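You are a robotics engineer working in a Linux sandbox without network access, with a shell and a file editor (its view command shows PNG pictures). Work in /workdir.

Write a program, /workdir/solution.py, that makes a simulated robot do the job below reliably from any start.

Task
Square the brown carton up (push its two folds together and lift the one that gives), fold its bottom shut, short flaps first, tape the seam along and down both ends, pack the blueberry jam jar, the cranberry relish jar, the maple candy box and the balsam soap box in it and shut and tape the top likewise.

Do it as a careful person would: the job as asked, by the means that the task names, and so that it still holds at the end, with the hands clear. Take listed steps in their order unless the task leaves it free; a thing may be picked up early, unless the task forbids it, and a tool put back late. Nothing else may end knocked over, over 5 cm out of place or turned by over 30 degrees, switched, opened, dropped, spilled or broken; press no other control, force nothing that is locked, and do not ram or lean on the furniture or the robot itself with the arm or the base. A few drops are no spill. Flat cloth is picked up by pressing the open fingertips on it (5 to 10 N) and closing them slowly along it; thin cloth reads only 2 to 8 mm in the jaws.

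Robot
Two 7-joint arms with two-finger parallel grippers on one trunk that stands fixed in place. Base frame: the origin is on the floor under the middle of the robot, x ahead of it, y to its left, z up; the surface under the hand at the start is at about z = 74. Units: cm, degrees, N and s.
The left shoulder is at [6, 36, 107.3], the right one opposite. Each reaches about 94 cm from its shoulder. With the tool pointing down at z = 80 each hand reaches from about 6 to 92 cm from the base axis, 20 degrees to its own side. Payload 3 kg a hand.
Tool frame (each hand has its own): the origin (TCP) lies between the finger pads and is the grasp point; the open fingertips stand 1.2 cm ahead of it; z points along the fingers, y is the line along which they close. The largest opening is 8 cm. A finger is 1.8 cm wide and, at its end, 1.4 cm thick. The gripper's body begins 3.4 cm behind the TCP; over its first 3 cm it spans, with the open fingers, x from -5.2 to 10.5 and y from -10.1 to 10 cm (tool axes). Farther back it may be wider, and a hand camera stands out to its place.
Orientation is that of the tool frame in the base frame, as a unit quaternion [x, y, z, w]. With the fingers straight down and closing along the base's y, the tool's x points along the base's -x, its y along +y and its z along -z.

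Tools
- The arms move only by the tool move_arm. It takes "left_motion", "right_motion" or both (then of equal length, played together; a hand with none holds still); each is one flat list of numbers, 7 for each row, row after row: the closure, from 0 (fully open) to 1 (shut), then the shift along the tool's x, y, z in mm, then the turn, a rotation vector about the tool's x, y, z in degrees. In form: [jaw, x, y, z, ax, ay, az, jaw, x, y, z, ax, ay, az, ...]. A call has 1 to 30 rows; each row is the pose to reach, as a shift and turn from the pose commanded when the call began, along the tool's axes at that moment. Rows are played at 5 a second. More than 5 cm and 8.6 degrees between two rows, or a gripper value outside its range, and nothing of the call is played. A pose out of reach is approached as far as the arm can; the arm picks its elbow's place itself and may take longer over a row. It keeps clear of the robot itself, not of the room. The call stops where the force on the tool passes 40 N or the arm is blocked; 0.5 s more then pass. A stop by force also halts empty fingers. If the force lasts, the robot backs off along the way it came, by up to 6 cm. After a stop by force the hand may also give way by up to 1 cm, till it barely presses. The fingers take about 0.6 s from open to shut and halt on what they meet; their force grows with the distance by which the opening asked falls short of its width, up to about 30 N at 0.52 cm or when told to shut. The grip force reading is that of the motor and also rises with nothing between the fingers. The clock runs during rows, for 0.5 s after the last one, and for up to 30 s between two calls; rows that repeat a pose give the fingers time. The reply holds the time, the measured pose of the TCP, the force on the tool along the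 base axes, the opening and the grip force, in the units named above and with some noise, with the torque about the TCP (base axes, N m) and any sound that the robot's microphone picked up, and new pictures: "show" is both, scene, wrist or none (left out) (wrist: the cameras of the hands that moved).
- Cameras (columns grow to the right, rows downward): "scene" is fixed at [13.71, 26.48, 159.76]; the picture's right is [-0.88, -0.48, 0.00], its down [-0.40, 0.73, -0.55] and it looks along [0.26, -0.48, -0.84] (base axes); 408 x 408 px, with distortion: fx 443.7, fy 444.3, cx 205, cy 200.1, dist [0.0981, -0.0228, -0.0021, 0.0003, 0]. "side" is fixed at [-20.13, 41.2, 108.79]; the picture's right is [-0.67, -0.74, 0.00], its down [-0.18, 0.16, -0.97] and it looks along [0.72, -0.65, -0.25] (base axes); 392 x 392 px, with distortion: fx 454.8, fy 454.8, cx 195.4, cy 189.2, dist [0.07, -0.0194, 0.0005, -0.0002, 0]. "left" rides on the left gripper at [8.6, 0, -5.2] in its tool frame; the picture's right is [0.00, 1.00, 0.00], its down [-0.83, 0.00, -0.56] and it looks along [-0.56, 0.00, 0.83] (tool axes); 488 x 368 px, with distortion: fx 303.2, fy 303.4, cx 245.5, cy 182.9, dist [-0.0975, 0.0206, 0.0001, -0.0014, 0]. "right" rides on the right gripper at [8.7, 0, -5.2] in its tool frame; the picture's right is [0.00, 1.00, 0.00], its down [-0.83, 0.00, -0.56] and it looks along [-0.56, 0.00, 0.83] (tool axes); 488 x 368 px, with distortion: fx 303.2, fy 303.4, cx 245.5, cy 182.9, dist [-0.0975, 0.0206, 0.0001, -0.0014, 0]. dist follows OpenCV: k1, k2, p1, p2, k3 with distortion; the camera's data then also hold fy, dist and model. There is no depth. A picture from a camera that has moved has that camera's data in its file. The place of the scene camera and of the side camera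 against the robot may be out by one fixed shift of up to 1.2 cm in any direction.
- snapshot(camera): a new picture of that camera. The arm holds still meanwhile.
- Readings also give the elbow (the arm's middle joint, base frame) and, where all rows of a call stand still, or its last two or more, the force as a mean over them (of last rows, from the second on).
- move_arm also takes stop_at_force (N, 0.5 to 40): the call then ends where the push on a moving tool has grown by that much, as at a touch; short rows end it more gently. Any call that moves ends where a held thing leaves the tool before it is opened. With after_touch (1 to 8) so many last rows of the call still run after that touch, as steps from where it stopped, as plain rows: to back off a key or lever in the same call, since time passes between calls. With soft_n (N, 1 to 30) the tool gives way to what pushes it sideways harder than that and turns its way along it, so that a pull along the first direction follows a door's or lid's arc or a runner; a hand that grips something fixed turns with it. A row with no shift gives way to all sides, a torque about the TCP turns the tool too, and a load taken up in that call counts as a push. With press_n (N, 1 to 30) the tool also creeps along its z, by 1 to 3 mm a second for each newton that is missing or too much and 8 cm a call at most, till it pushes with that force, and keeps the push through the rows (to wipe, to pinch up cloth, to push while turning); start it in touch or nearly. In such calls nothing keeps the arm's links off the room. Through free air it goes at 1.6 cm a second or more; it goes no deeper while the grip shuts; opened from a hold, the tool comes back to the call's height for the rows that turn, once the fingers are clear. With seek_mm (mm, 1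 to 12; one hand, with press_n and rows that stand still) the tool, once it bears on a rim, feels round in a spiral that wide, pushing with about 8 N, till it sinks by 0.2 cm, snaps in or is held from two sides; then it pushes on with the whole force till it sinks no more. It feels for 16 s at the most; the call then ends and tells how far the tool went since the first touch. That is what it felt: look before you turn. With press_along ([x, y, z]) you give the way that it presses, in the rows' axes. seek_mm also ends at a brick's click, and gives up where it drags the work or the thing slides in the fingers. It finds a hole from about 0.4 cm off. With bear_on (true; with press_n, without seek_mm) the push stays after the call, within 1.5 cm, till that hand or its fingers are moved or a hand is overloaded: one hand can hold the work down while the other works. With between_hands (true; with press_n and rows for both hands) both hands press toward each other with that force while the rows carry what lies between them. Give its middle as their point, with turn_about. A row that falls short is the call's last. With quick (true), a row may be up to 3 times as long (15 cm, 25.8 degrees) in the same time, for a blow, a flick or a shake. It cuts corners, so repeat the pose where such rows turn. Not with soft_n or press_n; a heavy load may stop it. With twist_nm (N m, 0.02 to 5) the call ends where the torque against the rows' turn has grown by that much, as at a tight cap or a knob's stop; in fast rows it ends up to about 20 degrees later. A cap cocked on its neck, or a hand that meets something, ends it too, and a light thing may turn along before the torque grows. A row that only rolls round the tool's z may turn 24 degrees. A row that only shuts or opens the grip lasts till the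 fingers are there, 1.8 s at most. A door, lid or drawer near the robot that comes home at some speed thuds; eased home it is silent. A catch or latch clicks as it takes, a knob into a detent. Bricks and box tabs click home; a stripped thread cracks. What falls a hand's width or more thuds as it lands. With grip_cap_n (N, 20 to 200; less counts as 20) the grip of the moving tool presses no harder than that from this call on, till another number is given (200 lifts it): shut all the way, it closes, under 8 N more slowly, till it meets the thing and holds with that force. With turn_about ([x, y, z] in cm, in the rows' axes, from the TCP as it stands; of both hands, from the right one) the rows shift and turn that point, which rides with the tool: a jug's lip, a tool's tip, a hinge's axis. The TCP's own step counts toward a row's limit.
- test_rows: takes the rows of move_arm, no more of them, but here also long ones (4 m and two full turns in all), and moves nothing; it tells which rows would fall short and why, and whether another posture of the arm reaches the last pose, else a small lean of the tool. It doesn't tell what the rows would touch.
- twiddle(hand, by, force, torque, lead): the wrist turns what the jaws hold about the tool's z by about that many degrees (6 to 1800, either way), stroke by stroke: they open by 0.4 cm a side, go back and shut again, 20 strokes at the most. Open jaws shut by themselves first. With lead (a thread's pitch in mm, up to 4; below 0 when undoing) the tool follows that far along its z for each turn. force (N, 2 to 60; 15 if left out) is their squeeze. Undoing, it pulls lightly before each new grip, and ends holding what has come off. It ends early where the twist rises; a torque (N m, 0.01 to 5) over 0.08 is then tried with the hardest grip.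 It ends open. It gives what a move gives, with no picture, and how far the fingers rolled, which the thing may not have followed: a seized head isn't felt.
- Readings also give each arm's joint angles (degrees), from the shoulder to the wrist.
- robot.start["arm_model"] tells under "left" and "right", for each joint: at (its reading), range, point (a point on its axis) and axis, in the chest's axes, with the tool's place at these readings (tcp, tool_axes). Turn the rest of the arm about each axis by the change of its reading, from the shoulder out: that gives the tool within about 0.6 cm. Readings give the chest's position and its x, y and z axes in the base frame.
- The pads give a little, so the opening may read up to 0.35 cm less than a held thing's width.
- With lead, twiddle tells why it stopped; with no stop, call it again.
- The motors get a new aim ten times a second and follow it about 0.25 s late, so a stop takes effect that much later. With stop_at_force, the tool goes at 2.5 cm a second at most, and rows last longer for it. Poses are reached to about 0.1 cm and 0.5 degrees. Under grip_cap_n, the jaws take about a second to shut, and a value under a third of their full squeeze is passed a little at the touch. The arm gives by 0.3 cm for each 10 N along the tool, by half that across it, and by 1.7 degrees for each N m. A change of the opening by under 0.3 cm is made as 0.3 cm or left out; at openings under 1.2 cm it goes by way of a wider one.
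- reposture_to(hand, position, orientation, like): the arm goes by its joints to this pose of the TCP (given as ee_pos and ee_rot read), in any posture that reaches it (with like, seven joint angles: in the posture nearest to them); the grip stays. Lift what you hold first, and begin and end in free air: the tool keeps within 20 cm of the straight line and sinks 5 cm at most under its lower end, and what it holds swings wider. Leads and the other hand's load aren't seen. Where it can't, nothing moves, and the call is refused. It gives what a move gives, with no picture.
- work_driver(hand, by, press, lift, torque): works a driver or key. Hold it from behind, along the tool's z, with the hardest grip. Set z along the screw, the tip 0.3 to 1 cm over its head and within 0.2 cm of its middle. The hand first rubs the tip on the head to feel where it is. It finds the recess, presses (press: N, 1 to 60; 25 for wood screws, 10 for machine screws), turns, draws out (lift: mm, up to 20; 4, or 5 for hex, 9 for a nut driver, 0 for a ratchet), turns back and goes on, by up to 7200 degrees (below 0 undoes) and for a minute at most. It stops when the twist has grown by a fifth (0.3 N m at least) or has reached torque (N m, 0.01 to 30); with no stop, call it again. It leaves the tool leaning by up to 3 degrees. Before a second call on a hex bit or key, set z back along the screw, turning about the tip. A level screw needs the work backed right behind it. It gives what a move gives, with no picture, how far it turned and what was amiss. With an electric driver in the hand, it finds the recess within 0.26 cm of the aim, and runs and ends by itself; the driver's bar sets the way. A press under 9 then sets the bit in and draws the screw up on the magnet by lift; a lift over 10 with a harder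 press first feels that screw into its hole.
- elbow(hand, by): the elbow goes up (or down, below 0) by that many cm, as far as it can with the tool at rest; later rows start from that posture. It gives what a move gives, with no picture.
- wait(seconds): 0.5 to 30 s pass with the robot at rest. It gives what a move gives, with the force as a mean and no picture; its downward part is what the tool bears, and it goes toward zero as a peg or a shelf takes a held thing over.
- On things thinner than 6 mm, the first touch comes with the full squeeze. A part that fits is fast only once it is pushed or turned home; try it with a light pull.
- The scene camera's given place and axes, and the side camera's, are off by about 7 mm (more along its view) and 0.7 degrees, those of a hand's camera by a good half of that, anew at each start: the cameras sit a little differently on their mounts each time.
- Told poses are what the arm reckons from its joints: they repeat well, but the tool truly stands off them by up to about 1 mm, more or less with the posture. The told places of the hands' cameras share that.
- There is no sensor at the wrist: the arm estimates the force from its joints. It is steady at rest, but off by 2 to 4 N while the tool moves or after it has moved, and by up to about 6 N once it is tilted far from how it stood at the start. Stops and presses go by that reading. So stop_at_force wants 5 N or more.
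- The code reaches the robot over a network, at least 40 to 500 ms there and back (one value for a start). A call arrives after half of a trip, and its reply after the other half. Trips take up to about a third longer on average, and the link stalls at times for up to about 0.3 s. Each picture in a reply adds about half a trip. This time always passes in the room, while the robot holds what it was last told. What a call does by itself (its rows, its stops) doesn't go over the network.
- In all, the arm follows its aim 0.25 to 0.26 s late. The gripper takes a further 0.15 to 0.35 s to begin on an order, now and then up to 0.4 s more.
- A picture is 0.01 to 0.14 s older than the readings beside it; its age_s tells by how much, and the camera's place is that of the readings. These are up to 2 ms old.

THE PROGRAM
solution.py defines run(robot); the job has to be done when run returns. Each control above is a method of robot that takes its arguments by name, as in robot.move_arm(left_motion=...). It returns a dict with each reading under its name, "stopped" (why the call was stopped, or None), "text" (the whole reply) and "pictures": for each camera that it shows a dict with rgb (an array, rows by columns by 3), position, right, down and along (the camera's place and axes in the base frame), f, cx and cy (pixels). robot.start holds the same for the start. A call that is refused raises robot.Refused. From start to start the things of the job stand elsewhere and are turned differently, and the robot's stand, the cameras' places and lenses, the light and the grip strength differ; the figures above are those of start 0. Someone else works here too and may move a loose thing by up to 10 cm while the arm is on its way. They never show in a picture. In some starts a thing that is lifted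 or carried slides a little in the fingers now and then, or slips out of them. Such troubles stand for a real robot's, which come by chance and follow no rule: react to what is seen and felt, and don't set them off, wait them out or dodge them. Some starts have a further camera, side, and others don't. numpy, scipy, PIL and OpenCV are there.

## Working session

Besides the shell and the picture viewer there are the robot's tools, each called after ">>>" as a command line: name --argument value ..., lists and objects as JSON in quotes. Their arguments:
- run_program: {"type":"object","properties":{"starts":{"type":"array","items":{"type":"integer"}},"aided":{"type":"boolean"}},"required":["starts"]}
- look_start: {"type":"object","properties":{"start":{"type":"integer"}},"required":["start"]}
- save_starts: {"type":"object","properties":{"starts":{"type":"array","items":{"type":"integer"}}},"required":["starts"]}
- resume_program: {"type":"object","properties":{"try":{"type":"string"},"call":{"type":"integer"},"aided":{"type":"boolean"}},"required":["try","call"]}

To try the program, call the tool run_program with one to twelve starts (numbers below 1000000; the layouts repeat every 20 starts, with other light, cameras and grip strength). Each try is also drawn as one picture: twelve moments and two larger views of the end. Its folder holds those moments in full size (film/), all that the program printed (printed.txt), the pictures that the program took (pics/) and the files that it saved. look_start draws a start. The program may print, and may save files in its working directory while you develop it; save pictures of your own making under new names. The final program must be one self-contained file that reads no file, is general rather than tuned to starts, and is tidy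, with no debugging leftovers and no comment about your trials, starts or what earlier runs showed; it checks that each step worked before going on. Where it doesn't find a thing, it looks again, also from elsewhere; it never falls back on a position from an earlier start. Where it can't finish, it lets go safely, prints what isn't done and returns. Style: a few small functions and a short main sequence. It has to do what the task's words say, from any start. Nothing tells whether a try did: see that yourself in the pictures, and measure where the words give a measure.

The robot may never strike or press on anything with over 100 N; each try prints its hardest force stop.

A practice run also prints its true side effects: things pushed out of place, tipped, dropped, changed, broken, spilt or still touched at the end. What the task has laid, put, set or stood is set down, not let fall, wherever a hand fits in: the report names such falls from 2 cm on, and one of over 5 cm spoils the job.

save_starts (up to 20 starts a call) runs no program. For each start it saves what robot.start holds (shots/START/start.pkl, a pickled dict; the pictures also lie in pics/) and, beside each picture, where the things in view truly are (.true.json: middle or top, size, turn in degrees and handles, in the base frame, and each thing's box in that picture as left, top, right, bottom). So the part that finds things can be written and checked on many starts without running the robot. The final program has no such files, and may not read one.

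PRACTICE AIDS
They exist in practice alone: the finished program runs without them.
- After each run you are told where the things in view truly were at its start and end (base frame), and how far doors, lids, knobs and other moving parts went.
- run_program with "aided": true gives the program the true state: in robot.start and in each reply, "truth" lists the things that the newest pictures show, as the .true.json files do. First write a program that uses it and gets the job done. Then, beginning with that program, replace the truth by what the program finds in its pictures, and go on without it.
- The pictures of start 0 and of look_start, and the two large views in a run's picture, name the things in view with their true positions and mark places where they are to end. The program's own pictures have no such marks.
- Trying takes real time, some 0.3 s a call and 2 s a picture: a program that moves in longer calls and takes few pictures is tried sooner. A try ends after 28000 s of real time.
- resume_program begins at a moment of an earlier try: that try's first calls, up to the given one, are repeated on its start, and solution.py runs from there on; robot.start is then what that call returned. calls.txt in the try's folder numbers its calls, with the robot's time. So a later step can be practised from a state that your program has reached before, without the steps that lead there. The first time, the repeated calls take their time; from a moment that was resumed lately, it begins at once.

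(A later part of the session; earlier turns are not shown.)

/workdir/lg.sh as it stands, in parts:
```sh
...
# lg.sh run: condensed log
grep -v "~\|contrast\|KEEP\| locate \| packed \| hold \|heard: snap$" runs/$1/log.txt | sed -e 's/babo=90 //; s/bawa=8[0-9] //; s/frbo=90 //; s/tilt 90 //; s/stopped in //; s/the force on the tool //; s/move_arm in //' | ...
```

>>> run_program --starts '[426,446,441,440,443,444]' --aided true

```text
start 426: the program ran to its end; ended at 870 s after 386 calls; force stops 0; side effects: balsam soap box was let fall 3 cm into its place; picture: runs/103_start426/film.png
truly, at the start (base frame, cm): brown carton middle [61.3, -20.5, 74.2], turned -106.0 degrees; blueberry jam jar middle [73.5, 4.1, 76.8], turned 84.0 degrees; brown carton inside top [56.5, -19.1, 81.8], turned -106.0 degrees; cranberry relish jar middle [73.7, 13.9, 76.8], turned -109.0 degrees; maple candy box middle [60.0, 3.6, 75.5], turned 170.0 degrees; balsam soap box middle [55.7, 18.0, 75.5], turned 60.0 degrees; brown carton back wall middle [57.2, -34.9, 75.1], turned to 178.0 degrees (shut 90.0, open 0.0); brown carton back top flap middle [66.3, -37.5, 75.1], turned to 0.0 degrees (shut 90.0, open 0.0); brown carton right wall middle [56.3, -38.3, 74.4], turned to 2.0 degrees (shut 90.0, open 0.0); brown carton back bottom flap middle [48.2, -32.4, 75.1], turned to 0.0 degrees (shut 90.0, open 0.0); brown carton right top flap middle [64.9, -40.7, 74.4], turned to -0.0 degrees (shut 90.0, open 0.0); brown carton left wall middle [62.3, -17.1, 74.8], turned to 2.0 degrees (shut 90.0, open 0.0); brown carton right bottom flap middle [47.6, -35.8, 74.4], turned to -0.0 degrees (shut 90.0, open 0.0); brown carton front top flap middle [70.3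, -23.0, 74.2], turned to 0.0 degrees (shut 90.0, open 0.0); brown carton left top flap middle [70.9, -19.5, 74.8], turned to 0.0 degrees (shut 90.0, open 0.0); brown carton front bottom flap middle [52.3, -17.9, 74.2], turned to 0.0 degrees (shut 90.0, open 0.0)
truly, at the end (base frame, cm): brown carton middle [53.9, -29.0, 79.7], turned -118.0 degrees; blueberry jam jar middle [45.1, -23.7, 77.1], turned -179.0 degrees; brown carton inside top [47.1, -25.5, 74.8], turned -118.0 degrees; cranberry relish jar middle [51.1, -26.8, 77.1], turned 161.0 degrees; maple candy box middle [43.0, -30.7, 76.2], turned 158.0 degrees; balsam soap box middle [51.3, -19.0, 76.2], turned 150.0 degrees; brown carton right top flap middle [43.9, -31.9, 84.7], turned to 93.1 degrees (shut 90.0, open 0.0); brown carton right wall middle [42.0, -35.2, 79.7], turned to 91.5 degrees (shut 90.0, open 0.0); brown carton front top flap middle [50.5, -27.3, 85.3], turned to 90.4 degrees (shut 90.0, open 0.0); red tape gun middle [65.5, -55.4, 76.9], turned 11.0 degrees; brown carton back top flap middle [43.9, -23.3, 85.3], turned to 90.6 degrees (shut 90.0, open 0.0); brown carton right bottom flap middle [43.9, -31.9, 74.5], turned to 89.7 degrees (shut 90.0, open 0.0)
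truly, parts that move: brown carton back wall turns from 90 (shut) to 0 (open) degrees: 178 at the start, 45 to 178 on the way, 88.5 at the end; brown carton back top flap turns from 90 (shut) to 0 (open) degrees: 0 at the start, -164.2 to 90.6 on the way, 90.6 at the end; brown carton right wall turns from 90 (shut) to 0 (open) degrees: 2 at the start, 2 to 135 on the way, 91.5 at the end; brown carton back bottom flap turns from 90 (shut) to 0 (open) degrees: 0 at the start, 0 to 90.4 on the way, 90 at the end; brown carton right top flap turns from 90 (shut) to 0 (open) degrees: -0 at the start, -163.1 to 147.6 on the way, 93.1 at the end; brown carton left wall turns from 90 (shut) to 0 (open) degrees: 2 at the start, 2 to 135 on the way, 91.5 at the end; brown carton right bottom flap turns from 90 (shut) to 0 (open) degrees: -0 at the start, -0 to 154.6 on the way, 89.7 at the end; brown carton front top flap turns from 90 (shut) to 0 (open) degrees: 0 at the start, -157.2 to 90.4 on the way, 90.4 at the end
DONE

start 446: the program ran to its end; ended at 1653 s after 726 calls; force stops 0; side effects: gift relish was dropped, not set down; cranberry relish jar was let fall 8 cm into its place; picture: runs/103_start446/film.png
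truly, at the start (base frame, cm): brown carton middle [61.3, -20.5, 74.2], turned -106.0 degrees; blueberry jam jar middle [73.5, 4.1, 76.8], turned 84.0 degrees; brown carton inside top [56.5, -19.1, 81.8], turned -106.0 degrees; cranberry relish jar middle [73.7, 14.0, 76.8], turned -109.0 degrees; maple candy box middle [60.0, 3.6, 75.5], turned 170.0 degrees; balsam soap box middle [55.7, 18.1, 75.5], turned 60.0 degrees; brown carton back wall middle [57.3, -34.9, 75.1], turned to 178.0 degrees (shut 90.0, open 0.0); brown carton back bottom flap middle [48.2, -32.3, 75.1], turned to 0.0 degrees (shut 90.0, open 0.0); brown carton back top flap middle [66.3, -37.4, 75.1], turned to 0.0 degrees (shut 90.0, open 0.0); brown carton right top flap middle [65.0, -40.7, 74.4], turned to -0.0 degrees (shut 90.0, open 0.0); brown carton left wall middle [62.3, -17.1, 74.8], turned to 2.0 degrees (shut 90.0, open 0.0); brown carton front bottom flap middle [52.3, -17.9, 74.2], turned to 0.0 degrees (shut 90.0, open 0.0); red tape gun middle [65.5, -55.4, 76.9], turned 10.0 degrees; brown carton front top flap middle [70.4, -23.0, 74.2], turned to 0.0 degrees (shut 90.0, open 0.0); brown carton left bottom flap middle [53.6, -14.6, 74.8], turned to 0.0 degrees (shut 90.0, open 0.0); brown carton left top flap middle [70.9, -19.5, 74.8], turned to 0.0 degrees (shut 90.0, open 0.0)
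truly, at the end (base frame, cm): brown carton middle [54.3, -28.6, 79.7], turned -115.0 degrees; blueberry jam jar middle [44.3, -23.9, 77.1], turned -176.0 degrees; brown carton inside top [47.3, -25.4, 74.8], turned -115.0 degrees; cranberry relish jar middle [51.5, -26.4, 77.1], turned 166.0 degrees; maple candy box middle [43.4, -31.3, 76.2], turned 163.0 degrees; balsam soap box middle [50.1, -18.9, 76.2], turned 149.0 degrees; brown carton right top flap middle [44.5, -31.9, 84.7], turned to 92.9 degrees (shut 90.0, open 0.0); brown carton right wall middle [42.7, -35.3, 79.7], turned to 92.1 degrees (shut 90.0, open 0.0); brown carton front top flap middle [50.8, -27.0, 85.3], turned to 90.4 degrees (shut 90.0, open 0.0); brown carton back top flap middle [44.0, -23.3, 85.3], turned to 90.4 degrees (shut 90.0, open 0.0); red tape gun middle [69.3, -54.9, 76.9], turned 10.0 degrees
truly, parts that move: brown carton back wall turns from 90 (shut) to 0 (open) degrees: 178 at the start, 45 to 178 on the way, 87.9 at the end; brown carton back bottom flap turns from 90 (shut) to 0 (open) degrees: 0 at the start, 0 to 90.4 on the way, 90 at the end; brown carton back top flap turns from 90 (shut) to 0 (open) degrees: 0 at the start, -162.1 to 90.4 on the way, 90.4 at the end; brown carton right top flap turns from 90 (shut) to 0 (open) degrees: -0 at the start, -163.1 to 156.6 on the way, 92.9 at the end; brown carton left wall turns from 90 (shut) to 0 (open) degrees: 2 at the start, 2 to 135 on the way, 92.1 at the end; brown carton front bottom flap turns from 90 (shut) to 0 (open) degrees: 0 at the start, 0 to 90.4 on the way, 90 at the end; brown carton front top flap turns from 90 (shut) to 0 (open) degrees: 0 at the start, -158 to 90.5 on the way, 90.4 at the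 end; brown carton left bottom flap turns from 90 (shut) to 0 (open) degrees: 0 at the start, -0.6 to 153.4 on the way, 89.7 at the end
the cranberry relish jar slipped
the balsam soap box slipped
the balsam soap box slipped
the balsam soap box slipped
DONE

start 441: the program ran to its end; ended at 1019 s after 378 calls; force stops 0; side effects: none; picture: runs/103_start441/film.png
truly, at the start (base frame, cm): brown carton middle [42.3, -18.6, 74.2], turned -62.0 degrees; blueberry jam jar middle [59.3, 10.3, 76.8], turned 61.0 degrees; brown carton inside top [37.9, -20.9, 81.8], turned -62.0 degrees; cranberry relish jar middle [57.9, 22.2, 76.8], turned -40.0 degrees; maple candy box middle [43.4, 9.3, 75.5], turned 104.0 degrees; balsam soap box middle [40.8, 21.1, 75.5], turned 179.0 degrees; brown carton back top flap middle [57.7, -27.4, 75.1], turned to 0.0 degrees (shut 90.0, open 0.0); carton leaflet middle [82.2, -12.3, 87.3], turned -91.0 degrees; brown carton back wall middle [49.4, -31.8, 75.1], turned to 178.0 degrees (shut 90.0, open 0.0); brown carton front top flap middle [50.6, -14.2, 74.2], turned to 0.0 degrees (shut 90.0, open 0.0); brown carton left top flap middle [48.6, -11.3, 74.8], turned to 0.0 degrees (shut 90.0, open 0.0); brown carton back bottom flap middle [41.1, -36.3, 75.1], turned to 0.0 degrees (shut 90.0, open 0.0); brown carton right bottom flap middle [43.1, -39.2, 74.4], turned to -0.0 degrees (shut 90.0, open 0.0); red tape gun middle [47.3, -52.2, 76.9], turned 12.0 degrees; brown carton left wall middle [40.7, -15.5, 74.8], turned to 2.0 degrees (shut 90.0, open 0.0)
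truly, at the end (base frame, cm): brown carton middle [49.2, -27.2, 79.7], turned -111.0 degrees; blueberry jam jar middle [38.8, -23.0, 77.1], turned 166.0 degrees; brown carton inside top [42.0, -24.4, 74.8], turned -111.0 degrees; cranberry relish jar middle [45.3, -25.9, 77.1], turned -126.0 degrees; maple candy box middle [38.1, -30.2, 76.2], turned 164.0 degrees; balsam soap box middle [43.5, -17.8, 76.2], turned 154.0 degrees; red tape gun middle [47.3, -52.3, 76.9], turned 13.0 degrees; brown carton right top flap middle [39.6, -31.0, 84.8], turned to 91.7 degrees (shut 90.0, open 0.0); brown carton right wall middle [38.0, -34.5, 79.7], turned to 92.2 degrees (shut 90.0, open 0.0); brown carton front top flap middle [45.6, -25.8, 85.3], turned to 90.3 degrees (shut 90.0, open 0.0); brown carton back top flap middle [38.6, -22.4, 85.3], turned to 90.4 degrees (shut 90.0, open 0.0)
truly, parts that move: brown carton back top flap turns from 90 (shut) to 0 (open) degrees: 0 at the start, -160.6 to 90.4 on the way, 90.4 at the end; brown carton back wall turns from 90 (shut) to 0 (open) degrees: 178 at the start, 45 to 178 on the way, 87.8 at the end; brown carton front top flap turns from 90 (shut) to 0 (open) degrees: 0 at the start, -159.3 to 90.4 on the way, 90.3 at the end; brown carton left top flap turns from 90 (shut) to 0 (open) degrees: 0 at the start, -160.5 to 154.8 on the way, 92.7 at the end; brown carton back bottom flap turns from 90 (shut) to 0 (open) degrees: 0 at the start, 0 to 90.5 on the way, 90 at the end; brown carton right bottom flap turns from 90 (shut) to 0 (open) degrees: -0 at the start, -0 to 153.9 on the way, 89.8 at the end; brown carton left wall turns from 90 (shut) to 0 (open) degrees: 2 at the start, 2 to 135 on the way, 92.2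 at the end; brown carton front bottom flap turns from 90 (shut) to 0 (open) degrees: 0 at the start, 0 to 90.4 on the way, 90 at the end
DONE

start 440: the program ran to its end; ended at 871 s after 387 calls; force stops 0; side effects: none; picture: runs/103_start440/film.png
truly, at the start (base frame, cm): blueberry jam jar middle [52.2, -3.2, 76.8], turned -174.0 degrees; brown carton inside top [38.0, -19.0, 81.8], turned -90.0 degrees; cranberry relish jar middle [48.5, 9.6, 76.8], turned 71.0 degrees; maple candy box middle [40.1, 0.4, 75.5], turned -177.0 degrees; balsam soap box middle [35.4, 9.4, 75.5], turned -167.0 degrees; brown carton back top flap middle [52.4, -34.0, 75.1], turned to 0.0 degrees (shut 90.0, open 0.0); brown carton right top flap middle [52.0, -37.5, 74.4], turned to -0.0 degrees (shut 90.0, open 0.0); brown carton back wall middle [43.0, -34.0, 75.1], turned to 178.0 degrees (shut 90.0, open 0.0); brown carton right wall middle [43.0, -37.5, 74.4], turned to 2.0 degrees (shut 90.0, open 0.0); brown carton front top flap middle [52.4, -19.0, 74.2], turned to 0.0 degrees (shut 90.0, open 0.0); carton leaflet middle [77.0, -26.5, 87.3], turned -90.0 degrees; brown carton left top flap middle [52.0, -15.5, 74.8], turned to 0.0 degrees (shut 90.0, open 0.0); brown carton left wall middle [43.0, -15.5, 74.8], turned to 2.0 degrees (shut 90.0, open 0.0); brown carton back bottom flap middle [33.6, -34.0, 75.1], turned to 0.0 degrees (shut 90.0, open 0.0); brown carton right bottom flap middle [34.0, -37.5, 74.4], turned to -0.0 degrees (shut 90.0, open 0.0); brown carton front bottom flap middle [33.6, -19.0, 74.2], turned to 0.0 degrees (shut 90.0, open 0.0)
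truly, at the end (base frame, cm): brown carton middle [49.6, -27.2, 79.7], turned -111.0 degrees; blueberry jam jar middle [39.5, -23.1, 77.1], turned -76.0 degrees; brown carton inside top [42.4, -24.4, 74.8], turned -111.0 degrees; cranberry relish jar middle [45.7, -25.9, 77.1], turned -2.0 degrees; maple candy box middle [38.5, -30.2, 76.2], turned 165.0 degrees; balsam soap box middle [44.2, -17.8, 76.2], turned -27.0 degrees; red tape gun middle [45.8, -59.6, 76.9], turned 10.0 degrees; brown carton right top flap middle [40.0, -31.1, 84.8], turned to 91.5 degrees (shut 90.0, open 0.0); brown carton right wall middle [38.5, -34.6, 79.7], turned to 92.3 degrees (shut 90.0, open 0.0); brown carton front top flap middle [46.0, -25.8, 85.3], turned to 90.3 degrees (shut 90.0, open 0.0); brown carton back top flap middle [39.0, -22.5, 85.3], turned to 90.5 degrees (shut 90.0, open 0.0); brown carton right bottom flap middle [40.0, -31.1, 74.5], turned to 89.7 degrees (shut 90.0, open 0.0)
truly, parts that move: brown carton back top flap turns from 90 (shut) to 0 (open) degrees: 0 at the start, -164.6 to 90.5 on the way, 90.5 at the end; brown carton right top flap turns from 90 (shut) to 0 (open) degrees: -0 at the start, -160.9 to 153.4 on the way, 91.5 at the end; brown carton back wall turns from 90 (shut) to 0 (open) degrees: 178 at the start, 45 to 178 on the way, 87.7 at the end; brown carton right wall turns from 90 (shut) to 0 (open) degrees: 2 at the start, 2 to 135 on the way, 92.3 at the end; brown carton front top flap turns from 90 (shut) to 0 (open) degrees: 0 at the start, -159.1 to 90.4 on the way, 90.3 at the end; brown carton left top flap turns from 90 (shut) to 0 (open) degrees: 0 at the start, -158.1 to 158.2 on the way, 96.4 at the end; brown carton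 left wall turns from 90 (shut) to 0 (open) degrees: 2 at the start, 2 to 135 on the way, 92.3 at the end; brown carton back bottom flap turns from 90 (shut) to 0 (open) degrees: 0 at the start, 0 to 90.4 on the way, 90 at the end
DONE

start 443: the program ran to its end; ended at 884 s after 372 calls; force stops 0; side effects: none; picture: runs/103_start443/film.png
truly, at the start (base frame, cm): brown carton middle [37.0, -19.2, 74.2], turned -93.0 degrees; blueberry jam jar middle [50.2, -1.8, 76.8], turned -100.0 degrees; brown carton inside top [32.0, -19.0, 81.8], turned -93.0 degrees; cranberry relish jar middle [47.2, 15.4, 76.8], turned -37.0 degrees; maple candy box middle [37.0, 0.2, 75.5], turned 63.0 degrees; balsam soap box middle [34.6, 12.6, 75.5], turned -128.0 degrees; carton leaflet middle [74.0, -33.3, 87.3], turned -82.0 degrees; brown carton back top flap middle [45.6, -34.7, 75.1], turned to 0.0 degrees (shut 90.0, open 0.0); brown carton right top flap middle [45.0, -38.2, 74.4], turned to -0.0 degrees (shut 90.0, open 0.0); brown carton front top flap middle [46.3, -19.7, 74.2], turned to 0.0 degrees (shut 90.0, open 0.0); brown carton back wall middle [36.2, -34.2, 75.1], turned to 178.0 degrees (shut 90.0, open 0.0); brown carton right wall middle [36.0, -37.7, 74.4], turned to 2.0 degrees (shut 90.0, open 0.0); brown carton left top flap middle [46.1, -16.2, 74.8], turned to 0.0 degrees (shut 90.0, open 0.0); brown carton left wall middle [37.1, -15.7, 74.8], turned to 2.0 degrees (shut 90.0, open 0.0); red tape gun middle [42.7, -59.9, 76.9], turned 25.0 degrees; brown carton back bottom flap middle [26.8, -33.7, 75.1], turned to 0.0 degrees (shut 90.0, open 0.0)
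truly, at the end (base frame, cm): brown carton middle [49.3, -27.1, 79.7], turned -112.0 degrees; blueberry jam jar middle [38.9, -22.8, 77.1], turned -3.0 degrees; brown carton inside top [42.2, -24.2, 74.8], turned -112.0 degrees; cranberry relish jar middle [45.6, -25.7, 77.1], turned -114.0 degrees; maple candy box middle [38.1, -29.7, 76.2], turned 162.0 degrees; balsam soap box middle [44.5, -17.4, 76.2], turned -28.0 degrees; red tape gun middle [43.5, -59.6, 76.9], turned 24.0 degrees; brown carton right top flap middle [39.7, -30.8, 84.8], turned to 92.1 degrees (shut 90.0, open 0.0); brown carton right wall middle [38.1, -34.3, 79.7], turned to 92.2 degrees (shut 90.0, open 0.0); brown carton front top flap middle [45.7, -25.7, 85.3], turned to 90.3 degrees (shut 90.0, open 0.0); brown carton back top flap middle [38.8, -22.2, 85.3], turned to 90.5 degrees (shut 90.0, open 0.0); brown carton right bottom flap middle [39.7, -30.8, 74.5], turned to 89.7 degrees (shut 90.0, open 0.0); carton leaflet middle [74.0, -33.3, 87.3], turned -82.0 degrees
truly, parts that move: brown carton back top flap turns from 90 (shut) to 0 (open) degrees: 0 at the start, -162.9 to 90.5 on the way, 90.5 at the end; brown carton right top flap turns from 90 (shut) to 0 (open) degrees: -0 at the start, -163 to 153.7 on the way, 92.1 at the end; brown carton front top flap turns from 90 (shut) to 0 (open) degrees: 0 at the start, -162.5 to 90.4 on the way, 90.3 at the end; brown carton back wall turns from 90 (shut) to 0 (open) degrees: 178 at the start, 45 to 178 on the way, 87.8 at the end; brown carton right wall turns from 90 (shut) to 0 (open) degrees: 2 at the start, 2 to 135 on the way, 92.2 at the end; brown carton left top flap turns from 90 (shut) to 0 (open) degrees: 0 at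 the start, -157.2 to 159.5 on the way, 97.3 at the end; brown carton left wall turns from 90 (shut) to 0 (open) degrees: 2 at the start, 2 to 135 on the way, 92.2 at the end; brown carton back bottom flap turns from 90 (shut) to 0 (open) degrees: 0 at the start, 0 to 90.4 on the way, 90 at the end
DONE

start 444: the program ran to its end; ended at 906 s after 385 calls; force stops 0; side effects: none; picture: runs/103_start444/film.png
truly, at the start (base frame, cm): brown carton middle [40.5, -11.3, 74.2], turned -101.0 degrees; blueberry jam jar middle [51.6, 14.1, 76.8], turned 64.0 degrees; brown carton inside top [35.6, -10.3, 81.8], turned -101.0 degrees; cranberry relish jar middle [51.6, 25.6, 76.8], turned -179.0 degrees; maple candy box middle [40.8, 9.9, 75.5], turned 135.0 degrees; balsam soap box middle [36.6, 19.6, 75.5], turned -4.0 degrees; carton leaflet middle [72.4, -17.2, 87.3], turned -97.0 degrees; brown carton back top flap middle [46.9, -27.7, 75.1], turned to 0.0 degrees (shut 90.0, open 0.0); brown carton front top flap middle [49.7, -13.0, 74.2], turned to 0.0 degrees (shut 90.0, open 0.0); brown carton left top flap middle [50.0, -9.5, 74.8], turned to 0.0 degrees (shut 90.0, open 0.0); brown carton back wall middle [37.7, -26.0, 75.1], turned to 178.0 degrees (shut 90.0, open 0.0); brown carton left wall middle [41.1, -7.8, 74.8], turned to 2.0 degrees (shut 90.0, open 0.0); red tape gun middle [42.4, -49.3, 76.9], turned 12.0 degrees; brown carton back bottom flap middle [28.5, -24.2, 75.1], turned to 0.0 degrees (shut 90.0, open 0.0); brown carton right bottom flap middle [28.2, -27.8, 74.4], turned to -0.0 degrees (shut 90.0, open 0.0); brown carton front bottom flap middle [31.3, -9.5, 74.2], turned to 0.0 degrees (shut 90.0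, open 0.0)
truly, at the end (base frame, cm): brown carton middle [49.5, -26.8, 79.7], turned -110.0 degrees; blueberry jam jar middle [39.3, -22.7, 77.1], turned 169.0 degrees; brown carton inside top [42.3, -24.1, 74.8], turned -110.0 degrees; cranberry relish jar middle [45.6, -25.4, 77.1], turned 93.0 degrees; maple candy box middle [38.7, -30.1, 76.2], turned -15.0 degrees; balsam soap box middle [44.2, -17.4, 76.2], turned -26.0 degrees; red tape gun middle [42.7, -49.2, 76.9], turned 12.0 degrees; brown carton right top flap middle [40.1, -30.8, 84.8], turned to 91.3 degrees (shut 90.0, open 0.0); brown carton right wall middle [38.6, -34.3, 79.7], turned to 92.3 degrees (shut 90.0, open 0.0); brown carton front top flap middle [46.0, -25.5, 85.3], turned to 90.3 degrees (shut 90.0, open 0.0); brown carton back top flap middle [38.9, -22.2, 85.3], turned to 90.4 degrees (shut 90.0, open 0.0); brown carton right bottom flap middle [40.1, -30.8, 74.5], turned to 89.7 degrees (shut 90.0, open 0.0)
truly, parts that move: brown carton back top flap turns from 90 (shut) to 0 (open) degrees: 0 at the start, -164.9 to 90.5 on the way, 90.4 at the end; brown carton front top flap turns from 90 (shut) to 0 (open) degrees: 0 at the start, -161.3 to 90.4 on the way, 90.3 at the end; brown carton left top flap turns from 90 (shut) to 0 (open) degrees: 0 at the start, -156.6 to 155.9 on the way, 94.6 at the end; brown carton back wall turns from 90 (shut) to 0 (open) degrees: 178 at the start, 45 to 178 on the way, 87.7 at the end; brown carton left wall turns from 90 (shut) to 0 (open) degrees: 2 at the start, 2 to 135 on the way, 92.3 at the end; brown carton back bottom flap turns from 90 (shut) to 0 (open) degrees: 0 at the start, 0 to 90.4 on the way, 90 at the end; brown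 carton right bottom flap turns from 90 (shut) to 0 (open) degrees: -0 at the start, -0.3 to 151.4 on the way, 89.7 at the end; brown carton front bottom flap turns from 90 (shut) to 0 (open) degrees: 0 at the start, 0 to 90.4 on the way, 90 at the end
DONE
```

```bash
cd /workdir; sed -n '/KEEP 3/,$p' runs/103_start446/log.txt | grep -v " locate \| hold \|seat\|~.*tape gun" | sed -e 's/babo=90 //; s/bawa=8[0-9] //; s/frbo=90 //; s/tilt 90 //; s/move_arm in ..guide., .carry..//' | cut -c1-170 | awk '/roll/{printf "%s |", $0; next} {print}' | sed -e 's/    roll //g' | cut -c1-230 | head -130; cd tmp; python3 g4.py ../runs/103_start4*
```

```text
#116 KEEP 3 t=241
#121 dwell lebo=153 ribo=154 [-2.1 -1.7 -1. ] [2.5 2.2 4.2]
#130 short True bawa=90 lebo=93 ribo=94 ([47.2, -29.7, 92.1], -117.0)
#138 long True [ 1.8  1.2 15.8]
#148 took tape gun [ 63.96 -57.01   9.63] ([64.2, -57.0, 78.7], 10.0, 2) o 2.21
(-13.4, -5.2, 113) 0 2.21 20.3 T -0.41 F [-1.3 -2. ] |(-11.85, -5.0, 117) 0 2.21 20.1 T 0.02 F [-4.41 -2.3 ] |(-11.85, -4.85, 117) 0.3 2.21 20.4 T 0.08 F [-5.91 -1.5 ] |  !157  heard: rip
(-11.85, -4.7, 118) 0.6 2.24 20.0 T 0.11 F [-5.72 -1.  ] |  !158  heard: rip
(-10.6, -0.8, 96) 0.6 2.34 20.4 T 0.23 F [-4.5 -2.6] |  !159  heard: rip
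(-8.9, 0.5, 72) 0.6 2.21 20.3 T 0.07 F [ 0.1 11.2] |  !163  heard: rip, rip, rip, rip
(10.6, 0.4, 66) 0 2.27 20.4 T -0.07 F [-2.84  7.  ] |  !165 move_arm in ['shift_hold', 'hold_down'] heard: rip
(11.4, -0.8, 32) 0 2.34 19.1 T -0.72 F [-1.38 -2.  ] |(10, -2, 25) 0 2.56 19.7 T -1.3 F [ 2.8 -0.3] |(9.7, -4.5, 25) 0 2.62 20.3 T -1.39 F [ 3.51 -1.8 ] |  !170  heard: snap
(20, -4, 35) 0 2.62 19.8 T -0.81 F [-1.07 -2.3 ] |    contrast [0.36 0.36 0.35 0.34 0.38 0.43 0.42 0.41 0.41 0.41 0.41]
    contrast [0.38 0.37 0.37 0.37]
    contrast [0.01 0.   0.   0.  ]
#209 long True [ 2.1  0.6 15.4]
#219 took tape gun [ 65.95 -55.11   9.67] ([66.1, -55.1, 78.7], 10.0, 3) o 2.21
(-13.4, -5.2, 113) 0 2.21 19.8 T -0.47 F [-0.79 -2.1 ] |(-11.85, -5.0, 117) 0 2.21 20.2 T -0.28 F [-2.88 -1.3 ] |(-11.85, -4.85, 117) 0.3 2.21 20.1 T -0.06 F [-4.58 -1.8 ] |(-11.85, -4.7, 118) 0.6 2.24 19.9 T 0.08 F [-4.28 -2.6 ] 
(-11.85, -4.55, 125) 0.9 2.3 19.8 T 0.08 F [-3.83 -2.4 ] |(-10.6, -0.8, 96) 0.9 2.37 19.7 T 0.31 F [-4.96 -1.9 ] |  !232  heard: rip, rip
(-8.9, 0.5, 72) 0.9 2.21 20.1 T -0.15 F [-0.59 10.7 ] |  !233 move_arm in ['tape_down', 'shift_hold'] heard: rip
  !236  heard: rip, rip, rip, rip
(10.6, 0.4, 66) 0 2.24 19.6 T 0.13 F [-0.   5.4] |  !240  heard: rip
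(11.4, -0.8, 32) 0 2.37 20.1 T -0.94 F [ 0.39 -2.  ] |  !241  heard: rip
(10, -2, 25) 0 2.62 20.2 T -1.33 F [ 2.8 -2.4] |(9.7, -4.5, 25) 0 2.66 20.4 T -1.45 F [ 2.27 -1.6 ] |  !243  heard: snap
(20, -4, 35) 0 2.66 20.6 T -0.8 F [-0.92 -2.9 ] |    contrast [0.35 0.35 0.35 0.33 0.36 0.42 0.44 0.41 0.41 0.41 0.41]
    contrast [0.38 0.37 0.36 0.36]
    contrast [0.42 0.42 0.41 0.41]
#261 KEEP 4 t=573
#281 KEEP 5 t=620
#296 KEEP 6 t=659
#305 took blueberry jam jar [ 73.51   4.   206.63] ([73.5, 4.1, 78.8], 84.0, 0) o 4.99
    ~306 t=681.2 blueberry rel [-1.14  0.13  2.71] z 91 tilt 1 o 4.99 g 19.6 F [-0.4 -0.7 -2.9] T [-0.1  -0.03 -0.08]
#311 packed blueberry jam jar ([43.6, -23.6, 77.2], -178.0, 0)
    looks 0.13158403
#324 took cranberry relish jar [73.68 13.87  7.86] ([73.6, 13.9, 78.7], -109.0, 0) o 4.99
    ~325 t=725.0 cranberry rel [-1.1  -0.06  2.8 ] z 95 tilt 1 o 4.99 g 19.7 F [-1.  -0.1 -3.2] T [-0.06  0.18  0.06]
    ~326 t=727.6 cranberry rel [-1.31 -0.04  3.44] z 91 tilt 2 o 4.86 g 18.1 F [-0.7  1.1 -1.4] T [-0.03  0.19 -0.04]
  !327 move_arm in ['put_in', 'lower'] stopped in row 6 (left hand): the held thing left the tool
    ~327 t=729.1 cranberry rel [-3.85 -2.31 11.12] z 89 tilt 7 o 3.97 g 0.0 F [ 2.2 -0.8 -0.5] T [-0.02 -0.06 -0.03]
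    ~328 t=735.9 cranberry rel [-34.45 -12.18   6.82] z 94 tilt 7 o 0.0 g 15.7 F [ 0.   0.5 -0.6] T [ 0.02 -0.01 -0.11]
    ~329 t=737.5 cranberry rel [-47.76  -1.92   1.91] z 94 tilt 7 o 0.0 g 15.7 F [-0.7 -0.2 -2.2] T [-0.13  0.08 -0.08]
    looks 0.20042102
#343 took maple candy box [ 68.01  24.97 -10.62] ([68.0, 25.1, 77.5], 170.0, 0) o 4.9
    ~344 t=771.6 maple can rel [2.25 0.09 3.21] z 95 tilt 28 o 4.9 g 20.1 F [-1.8  0.5 -1.3] T [-0.11 -0.26  0.11]
    ~347 t=781.4 maple can rel [1.41 0.5  5.2 ] z 81 tilt 0 o 5.79 g 0.1 F [-1.7  1.9 -1.6] T [ 0.09 -0.34  0.02]
#350 packed maple candy box ([42.7, -31.1, 76.2], 160.0, 0)
    looks 0.09623498
  !361 move_arm in ['put_in', 'take'] stopped in row 8 (left hand): the force on the tool changed by as much as was asked
#371 took balsam soap box [52.03 13.3  63.08] ([52.1, 13.4, 77.5], 64.0, 0) o 4.8
    ~372 t=829.2 balsam so rel [1.76 0.01 2.86] z 95 tilt 18 o 4.8 g 19.6 F [-1.3  0.5 -2. ] T [-0.22 -0.2  -0.03]
  !374 move_arm in ['put_in', 'lower'] stopped in row 26 (left hand): the force on the tool changed by as much as was asked
    looks 0.0017967463
#393 took balsam soap box [ 51.96  13.4  243.72] ([51.9, 13.5, 77.5], 64.0, 0) o 4.77
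  !395 move_arm in ['put_in', 'lower'] stopped in row 26 (left hand): the force on the tool changed by as much as was asked
    looks 0.0018592955
#413 took balsam soap box [51.79 13.58 63.85] ([51.8, 13.7, 77.5], 64.0, 0) o 4.8
  !415 move_arm in ['put_in', 'lower'] stopped in row 26 (left hand): the force on the tool changed by as much as was asked
  !416 move_arm in ['take_back', 'carry'] stopped in row 20 (left hand): the held thing left the tool
    ~416 t=938.0 balsam so rel [-9.54  1.29 13.59] z 92 tilt 0 o 1.15 g 0.1 F [ 0.4 -1.3 -3. ] T [ 0.02  0.21 -0.17]
    looks 0.001893728
#433 took balsam soap box [ 51.33   5.66 105.22] ([51.5, 5.6, 77.5], 105.0, 0) o 4.8
    ~434 t=971.8 balsam so rel [1.61 0.11 2.72] z 91 tilt 29 o 4.8 g 19.7 F [-0.4  1.2 -1.4] T [ 0.09 -0.14 -0.17]
    ~436 t=980.5 balsam so rel [ 0.39 -0.14  4.87] z 81 tilt 0 o 5.79 g 0.0 F [-0.8  0.7 -1.4] T [ 0.04 -0.09 -0.03]
#439 packed balsam soap box ([50.0, -19.1, 76.2], 146.0, 0)
    looks 0.21239549
#443 KEEP 7 t=991
#448 raised bato=-84 frto=-82 lebo=90 leto=9 ribo=90 rito=10 ([46.8, -25.5, 74.8], -118.0)
#452 dwell lebo=90 leto=153 ribo=90 rito=157 [-1.1 -1.4 -0.5] [1.2 0.4 3.7]
#461 short True bato=-84 frto=-82 lebo=90 leto=91 ribo=90 rito=93 ([46.8, -25.5, 74.8], -118.0)
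#470 long True [ 2.4  0.5 17.9]
#480 took tape gun [ 66.62 -54.97   9.29] ([66.8, -55.1, 78.7], 10.0, 3) o 2.21
(-13.4, -5.2, 113) 0 2.21 20.3 T -0.42 F [-0.97 -1.4 ] |  !487  heard: rip
(-11.85, -5.0, 117) 0 2.24 20.3 T 0.13 F [-4.65 -2.2 ] |  !488  heard: rip
(-10.6, -0.8, 96) 0 2.37 20.3 T 0.27 F [-4.51 -2.5 ] |  !489  heard: rip
(-8.9, 0.5, 72) 0 2.21 20.0 T 0.19 F [-0.62 13.3 ] |      lim 490 left j7=119 shift_hold
      lim 491 left j7=119 hold_down
      lim 492 left j7=119 hold_down
  !493  heard: rip, rip, rip, rip
(10.6, 0.4, 66) 0 2.3 19.4 T -0.08 F [-2.8  7.3] |  !497  heard: rip
(11.4, -0.8, 32) 0 2.34 19.6 T -0.88 F [ 0.07 -2.7 ] |(10, -2, 25) 0 2.53 20.3 T -1.24 F [ 3.83 -1.4 ] |  !499  heard: snap, rip
(9.7, -4.5, 25) 0 2.59 20.0 T -1.39 F [ 4.6 -0.6] |  !500  heard: snap
(20, -4, 35) 0 2.59 20.5 T -0.95 F [ 0.74 -2.3 ] |    contrast [0.38 0.39 0.38 0.39 0.42 0.46 0.44 0.42 0.41 0.41 0.4 ]
      lim 514 right j7=117 look
    contrast [0.38 0.37 0.36 0.36]
    contrast [-0.01 -0.01 -0.01  0.  ]
#538 long True [-0.4  0.7 17.3]
#548 took tape gun [ 67.32 -54.96   9.5 ] ([67.4, -55.1, 78.7], 10.0, 2) o 2.21
(-13.4, -5.2, 113) 0 2.21 19.9 T -0.41 F [-0.6 -2.2] |  !555  heard: rip
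(-11.85, -5.0, 117) 0 2.24 20.3 T 0.02 F [-4.72 -1.3 ] |(-10.6, -0.8, 96) 0 2.37 20.1 T 0.2 F [-2.83 -3.9 ] |  !557  heard: rip, rip
(-8.9, 0.5, 72) 0 2.21 20.5 T 0.01 F [-0.23 13.  ] |      lim 558 left j7=119 shift_hold
      lim 559 left j7=119 hold_down
      lim 560 left j7=120 hold_down
  !561  heard: rip, rip, rip, rip
(10.6, 0.4, 66) 0 2.27 19.7 T 0.08 F [-2.07  8.5 ] |  !565  heard: rip
(11.4, -0.8, 32) 0 2.34 19.5 T -0.98 F [-0.25 -0.9 ] |(10, -2, 25) 0 2.53 19.9 T -1.27 F [ 3.73 -0.7 ] |  !567  heard: snap, rip
(9.7, -4.5, 25) 0 2.56 20.2 T -1.47 F [ 3.96 -0.8 ] |  !568  heard: snap
(20, -4, 35) 0 2.59 19.9 T -0.8 F [ 0.18 -0.6 ] |    contrast [0.4  0.41 0.39 0.39 0.4  0.45 0.44 0.42 0.41 0.41 0.41]
    contrast [0.37 0.36 0.35 0.34]
    contrast [-0.    0.   -0.01  0.  ]
#606 long True [ 1.2  1.9 18.7]
#616 took tape gun [ 67.85 -54.87   9.87] ([68.1, -55.1, 78.6], 10.0, 2) o 2.21
(-13.4, -5.2, 113) 0 2.21 20.1 T -0.56 F [-0.13 -1.8 ] |(-11.85, -5.0, 117) 0 2.24 20.0 T 0.01 F [-3.7 -2.1] |  !624  heard: rip
(-11.85, -4.85, 117) 0.3 2.27 19.8 T -0.01 F [-3.95 -2.1 ] |(-10.6, -0.8, 96) 0.3 2.4 20.3 T 0.06 F [-4.87 -1.7 ] |  !626  heard: rip, rip
(-8.9, 0.5, 72) 0.3 2.21 20.2 T -0.02 F [-0.3 21.8] |      lim 627 left j7=119 shift_hold
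      lim 628 left j7=119 hold_down
      lim 629 left j7=120 hold_down
  !630  heard: rip, rip, rip, rip
(10.6, 0.4, 66) 0 2.34 19.8 T -0.08 F [-1.1  5.2] |      lim 631 left j7=118 shift_hold
      lim 632 left j7=116 hold_down
      lim 633 left j7=115 hold_down
  !634  heard: rip
(11.4, -0.8, 32) 0 2.34 20.1 T -0.91 F [-0.73 -2.9 ] |(10, -2, 25) 0 2.56 19.6 T -1.39 F [ 4.2 -0.8] |  !636  heard: snap, rip
(9.7, -4.5, 25) 0 2.62 20.3 T -1.39 F [4.16 0.5 ] |  !637  heard: snap
(20, -4, 35) 0 2.62 19.9 T -0.86 F [-1.12 -1.5 ] |    contrast [0.4  0.39 0.38 0.38 0.42 0.45 0.44 0.42 0.41 0.42 0.41]
    contrast [0.37 0.37 0.36 0.35]
    contrast [ 0.01  0.   -0.    0.  ]
#675 long True [ 2.4 -0.4 17.2]
#685 took tape gun [ 68.56 -54.87   9.85] ([68.8, -55.0, 78.7], 10.0, 2) o 2.21
(-13.4, -5.2, 113) 0 2.21 19.9 T -0.38 F [-0.5 -1.9] |  !692  heard: rip
(-11.85, -5.0, 117) 0 2.27 20.6 T 0.14 F [-4.32 -1.5 ] |  !693  heard: rip, rip
(-10.6, -0.8, 96) 0 2.37 19.9 T 0.21 F [-5.01 -2.9 ] |  !694  heard: rip
(-8.9, 0.5, 72) 0 2.21 20.3 T -0.11 F [-1.52  9.2 ] |      lim 695 left j7=119 shift_hold
      lim 696 left j7=119 hold_down
      lim 697 left j7=119 hold_down
  !698  heard: rip, rip, rip, rip
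(10.6, 0.4, 66) 0 2.24 20.4 T -0.11 F [-1.76  8.2 ] |      lim 699 left j7=118 shift_hold
      lim 700 left j7=116 hold_down
(11.4, -0.8, 32) 0 2.34 19.5 T -0.83 F [-0.52 -3.5 ] |  !703  heard: rip
(10, -2, 25) 0 2.53 20.3 T -1.21 F [ 3.25 -1.4 ] |  !704  heard: snap, rip
(9.7, -4.5, 25) 0 2.59 19.9 T -1.4 F [ 4.2 -2.6] |  !705  heard: snap
(20, -4, 35) 0 2.59 19.7 T -0.95 F [-1.78 -2.2 ] |    contrast [0.39 0.39 0.38 0.38 0.42 0.45 0.43 0.42 0.41 0.42 0.41]
```

View /workdir/tmp/a.png

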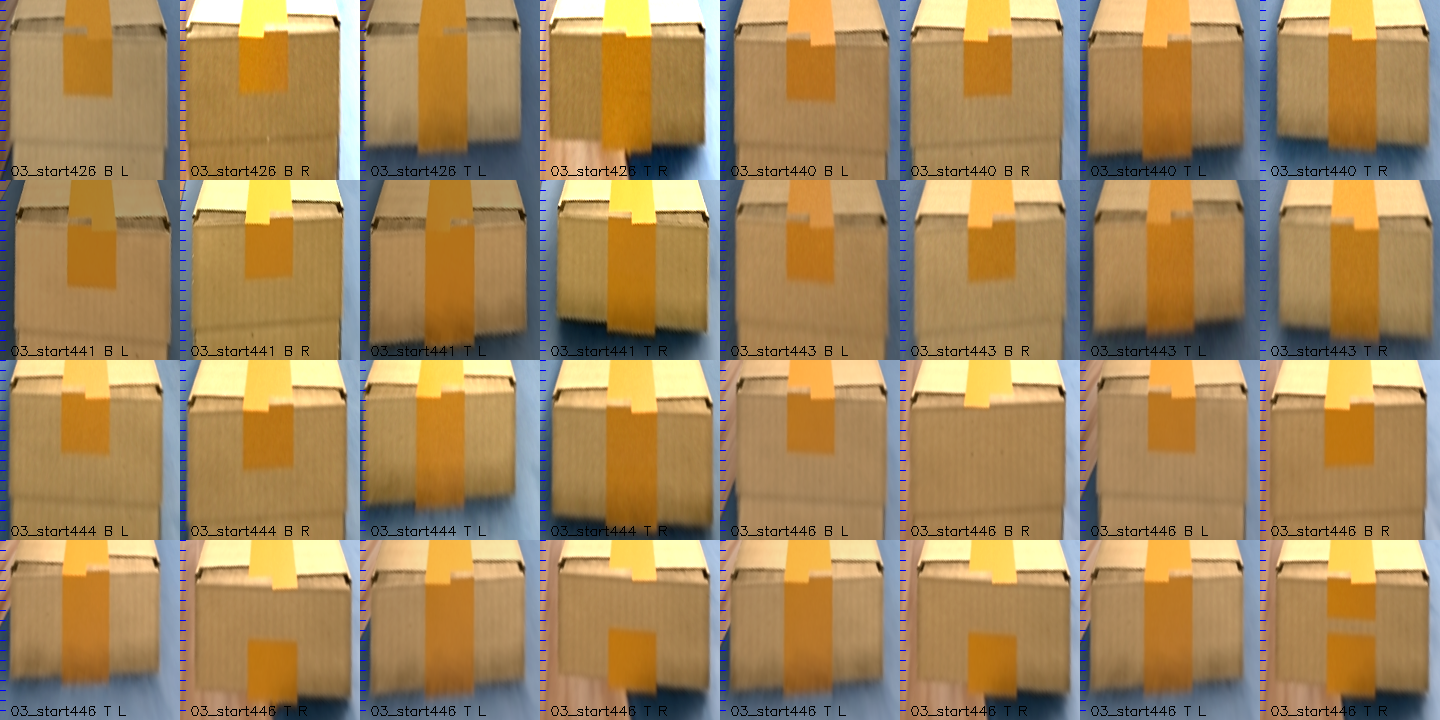

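```bash
cd /workdir; for f in runs/*/log.txt; do r=$(basename $(dirname $f)); g=$(grep -m1 "~.*tape gun" $f | sed -E 's/.* g ([0-9.]+) .*/\1/'); [ -n "$g" ] && echo "${r#*start} $g"; done | sort -u -k1,1 | sort -k2 -n | tr '\n' ';'; echo; sed -n '/KEEP 5/,/KEEP 7/p' runs/103_start446/log.txt | grep locate | sed -E 's/\] 0.* \(/] (/'; grep -h "stopped in row.*left hand" runs/10[0-3]*/log.txt runs/08[17]*/log.txt runs/079*/log.txt | grep lower | cut -c1-90; grep -h "~.*\(maple\|balsam\).* z 8[0-2] .* o 4" runs/10[0-3]*/log.txt | cut -c1-130
```

```text
446 19.6;120 20.5;226 20.9;102 21.7;129 21.7;506 21.7;307 21.9;113 22.1;116 22.1;301 22.3;166 22.6;310 22.8;84 22.8;69 23.2;114 23.4;440 23.6;108 23.7;111 23.8;331 23.9;101 24.0;112 24.2;107 24.3;511 24.3;504 24.8;103 24.9;302 25.3;115 26.4;125 26.5;501 27.0;86 27.2;409 27.6;313 28.0;509 28.0;146 28.1;315 28.2;328 28.9;323 29.1;414 29.2;100 29.4;119 29.4;123 30.2;443 30.6;140 30.8;444 30.8;71 31.0;320 31.3;502 31.3;415 31.9;319 32.6;117 32.9;122 33.2;110 33.6;104 33.8;127 33.8;514 34.0;89 34.2;305 34.7;136 34.8;507 36.1;135 36.8;118 37.0;442 38.1;73 38.6;121 38.8;314 39.1;304 40.2;426 41.2;422 41.6;142 41.9;137 42.0;312 42.8;64 43.0;109 43.4;51 44.0;519 44.2;423 44.6;441 44.8;105 45.0;
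#296 locate [  46.58  -24.99 -117.77    0.  ] ([46.7, -25.3, 74.8], -117.0)
#315 locate [  46.7   -25.1  -117.96    0.  ] ([46.7, -25.3, 74.8], -117.0)
#334 locate [  46.95  -25.17 -118.05    0.  ] ([46.8, -25.4, 74.8], -117.0)
#354 locate [  46.85  -24.95 -118.19    0.  ] ([46.8, -25.4, 74.8], -117.0)
#384 locate [  46.88  -25.01 -118.      0.  ] ([46.8, -25.4, 74.8], -117.0)
#404 locate [  46.74  -25.13 -117.86    0.  ] ([46.8, -25.4, 74.8], -117.0)
#422 locate [  46.91  -25.14 -118.18    0.  ] ([46.8, -25.4, 74.8], -117.0)
#443 locate [  46.89  -25.31 -118.33    0.  ] ([46.8, -25.5, 74.8], -118.0)
  !339 move_arm in ['put_in', 'lower'] stopped in row 27 (left hand): the force on the too
  !287 move_arm in ['put_in', 'lower'] stopped in row 27 (left hand): the force on the too
  !299 move_arm in ['put_in', 'lower'] stopped in row 27 (left hand): the force on the too
  !327 move_arm in ['put_in', 'lower'] stopped in row 6 (left hand): the held thing left t
  !374 move_arm in ['put_in', 'lower'] stopped in row 26 (left hand): the force on the too
  !395 move_arm in ['put_in', 'lower'] stopped in row 26 (left hand): the force on the too
  !415 move_arm in ['put_in', 'lower'] stopped in row 26 (left hand): the force on the too
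  !43 move_arm in ['lay_down', 'lower'] stopped in row 8 (left hand): the force on the too
  !193 move_arm in ['put_in', 'lower'] stopped in row 29 (left hand): the force on the too
    ~289 t=628.3 maple can rel [ 2.67 -0.    3.27] z 81 tilt 25 o 4.9 g 17.9 F [ 0.7 -1.5  4.4] T [ 0.    0.18 -0.03]
    ~312 t=674.1 maple can rel [2.51 0.06 3.19] z 81 tilt 25 o 4.9 g 20.0 F [ 2.5 -1.6  4.2] T [-0.07  0.23 -0.1 ]
    ~268 t=598.5 maple can rel [ 2.5  -0.    3.21] z 81 tilt 25 o 4.9 g 17.2 F [-2.5  1.7  6.2] T [-0.28 -0.31 -0.16]
    ~282 t=618.9 maple can rel [2.55 0.06 3.12] z 81 tilt 27 o 4.89 g 17.8 F [ 1.7 -1.4  2.9] T [-0.2   0.37 -0.05]
    ~273 t=714.9 maple can rel [ 2.57 -0.01  3.15] z 81 tilt 24 o 4.9 g 16.8 F [1.7 0.  2. ] T [ 0.35  0.2  -0.08]
```

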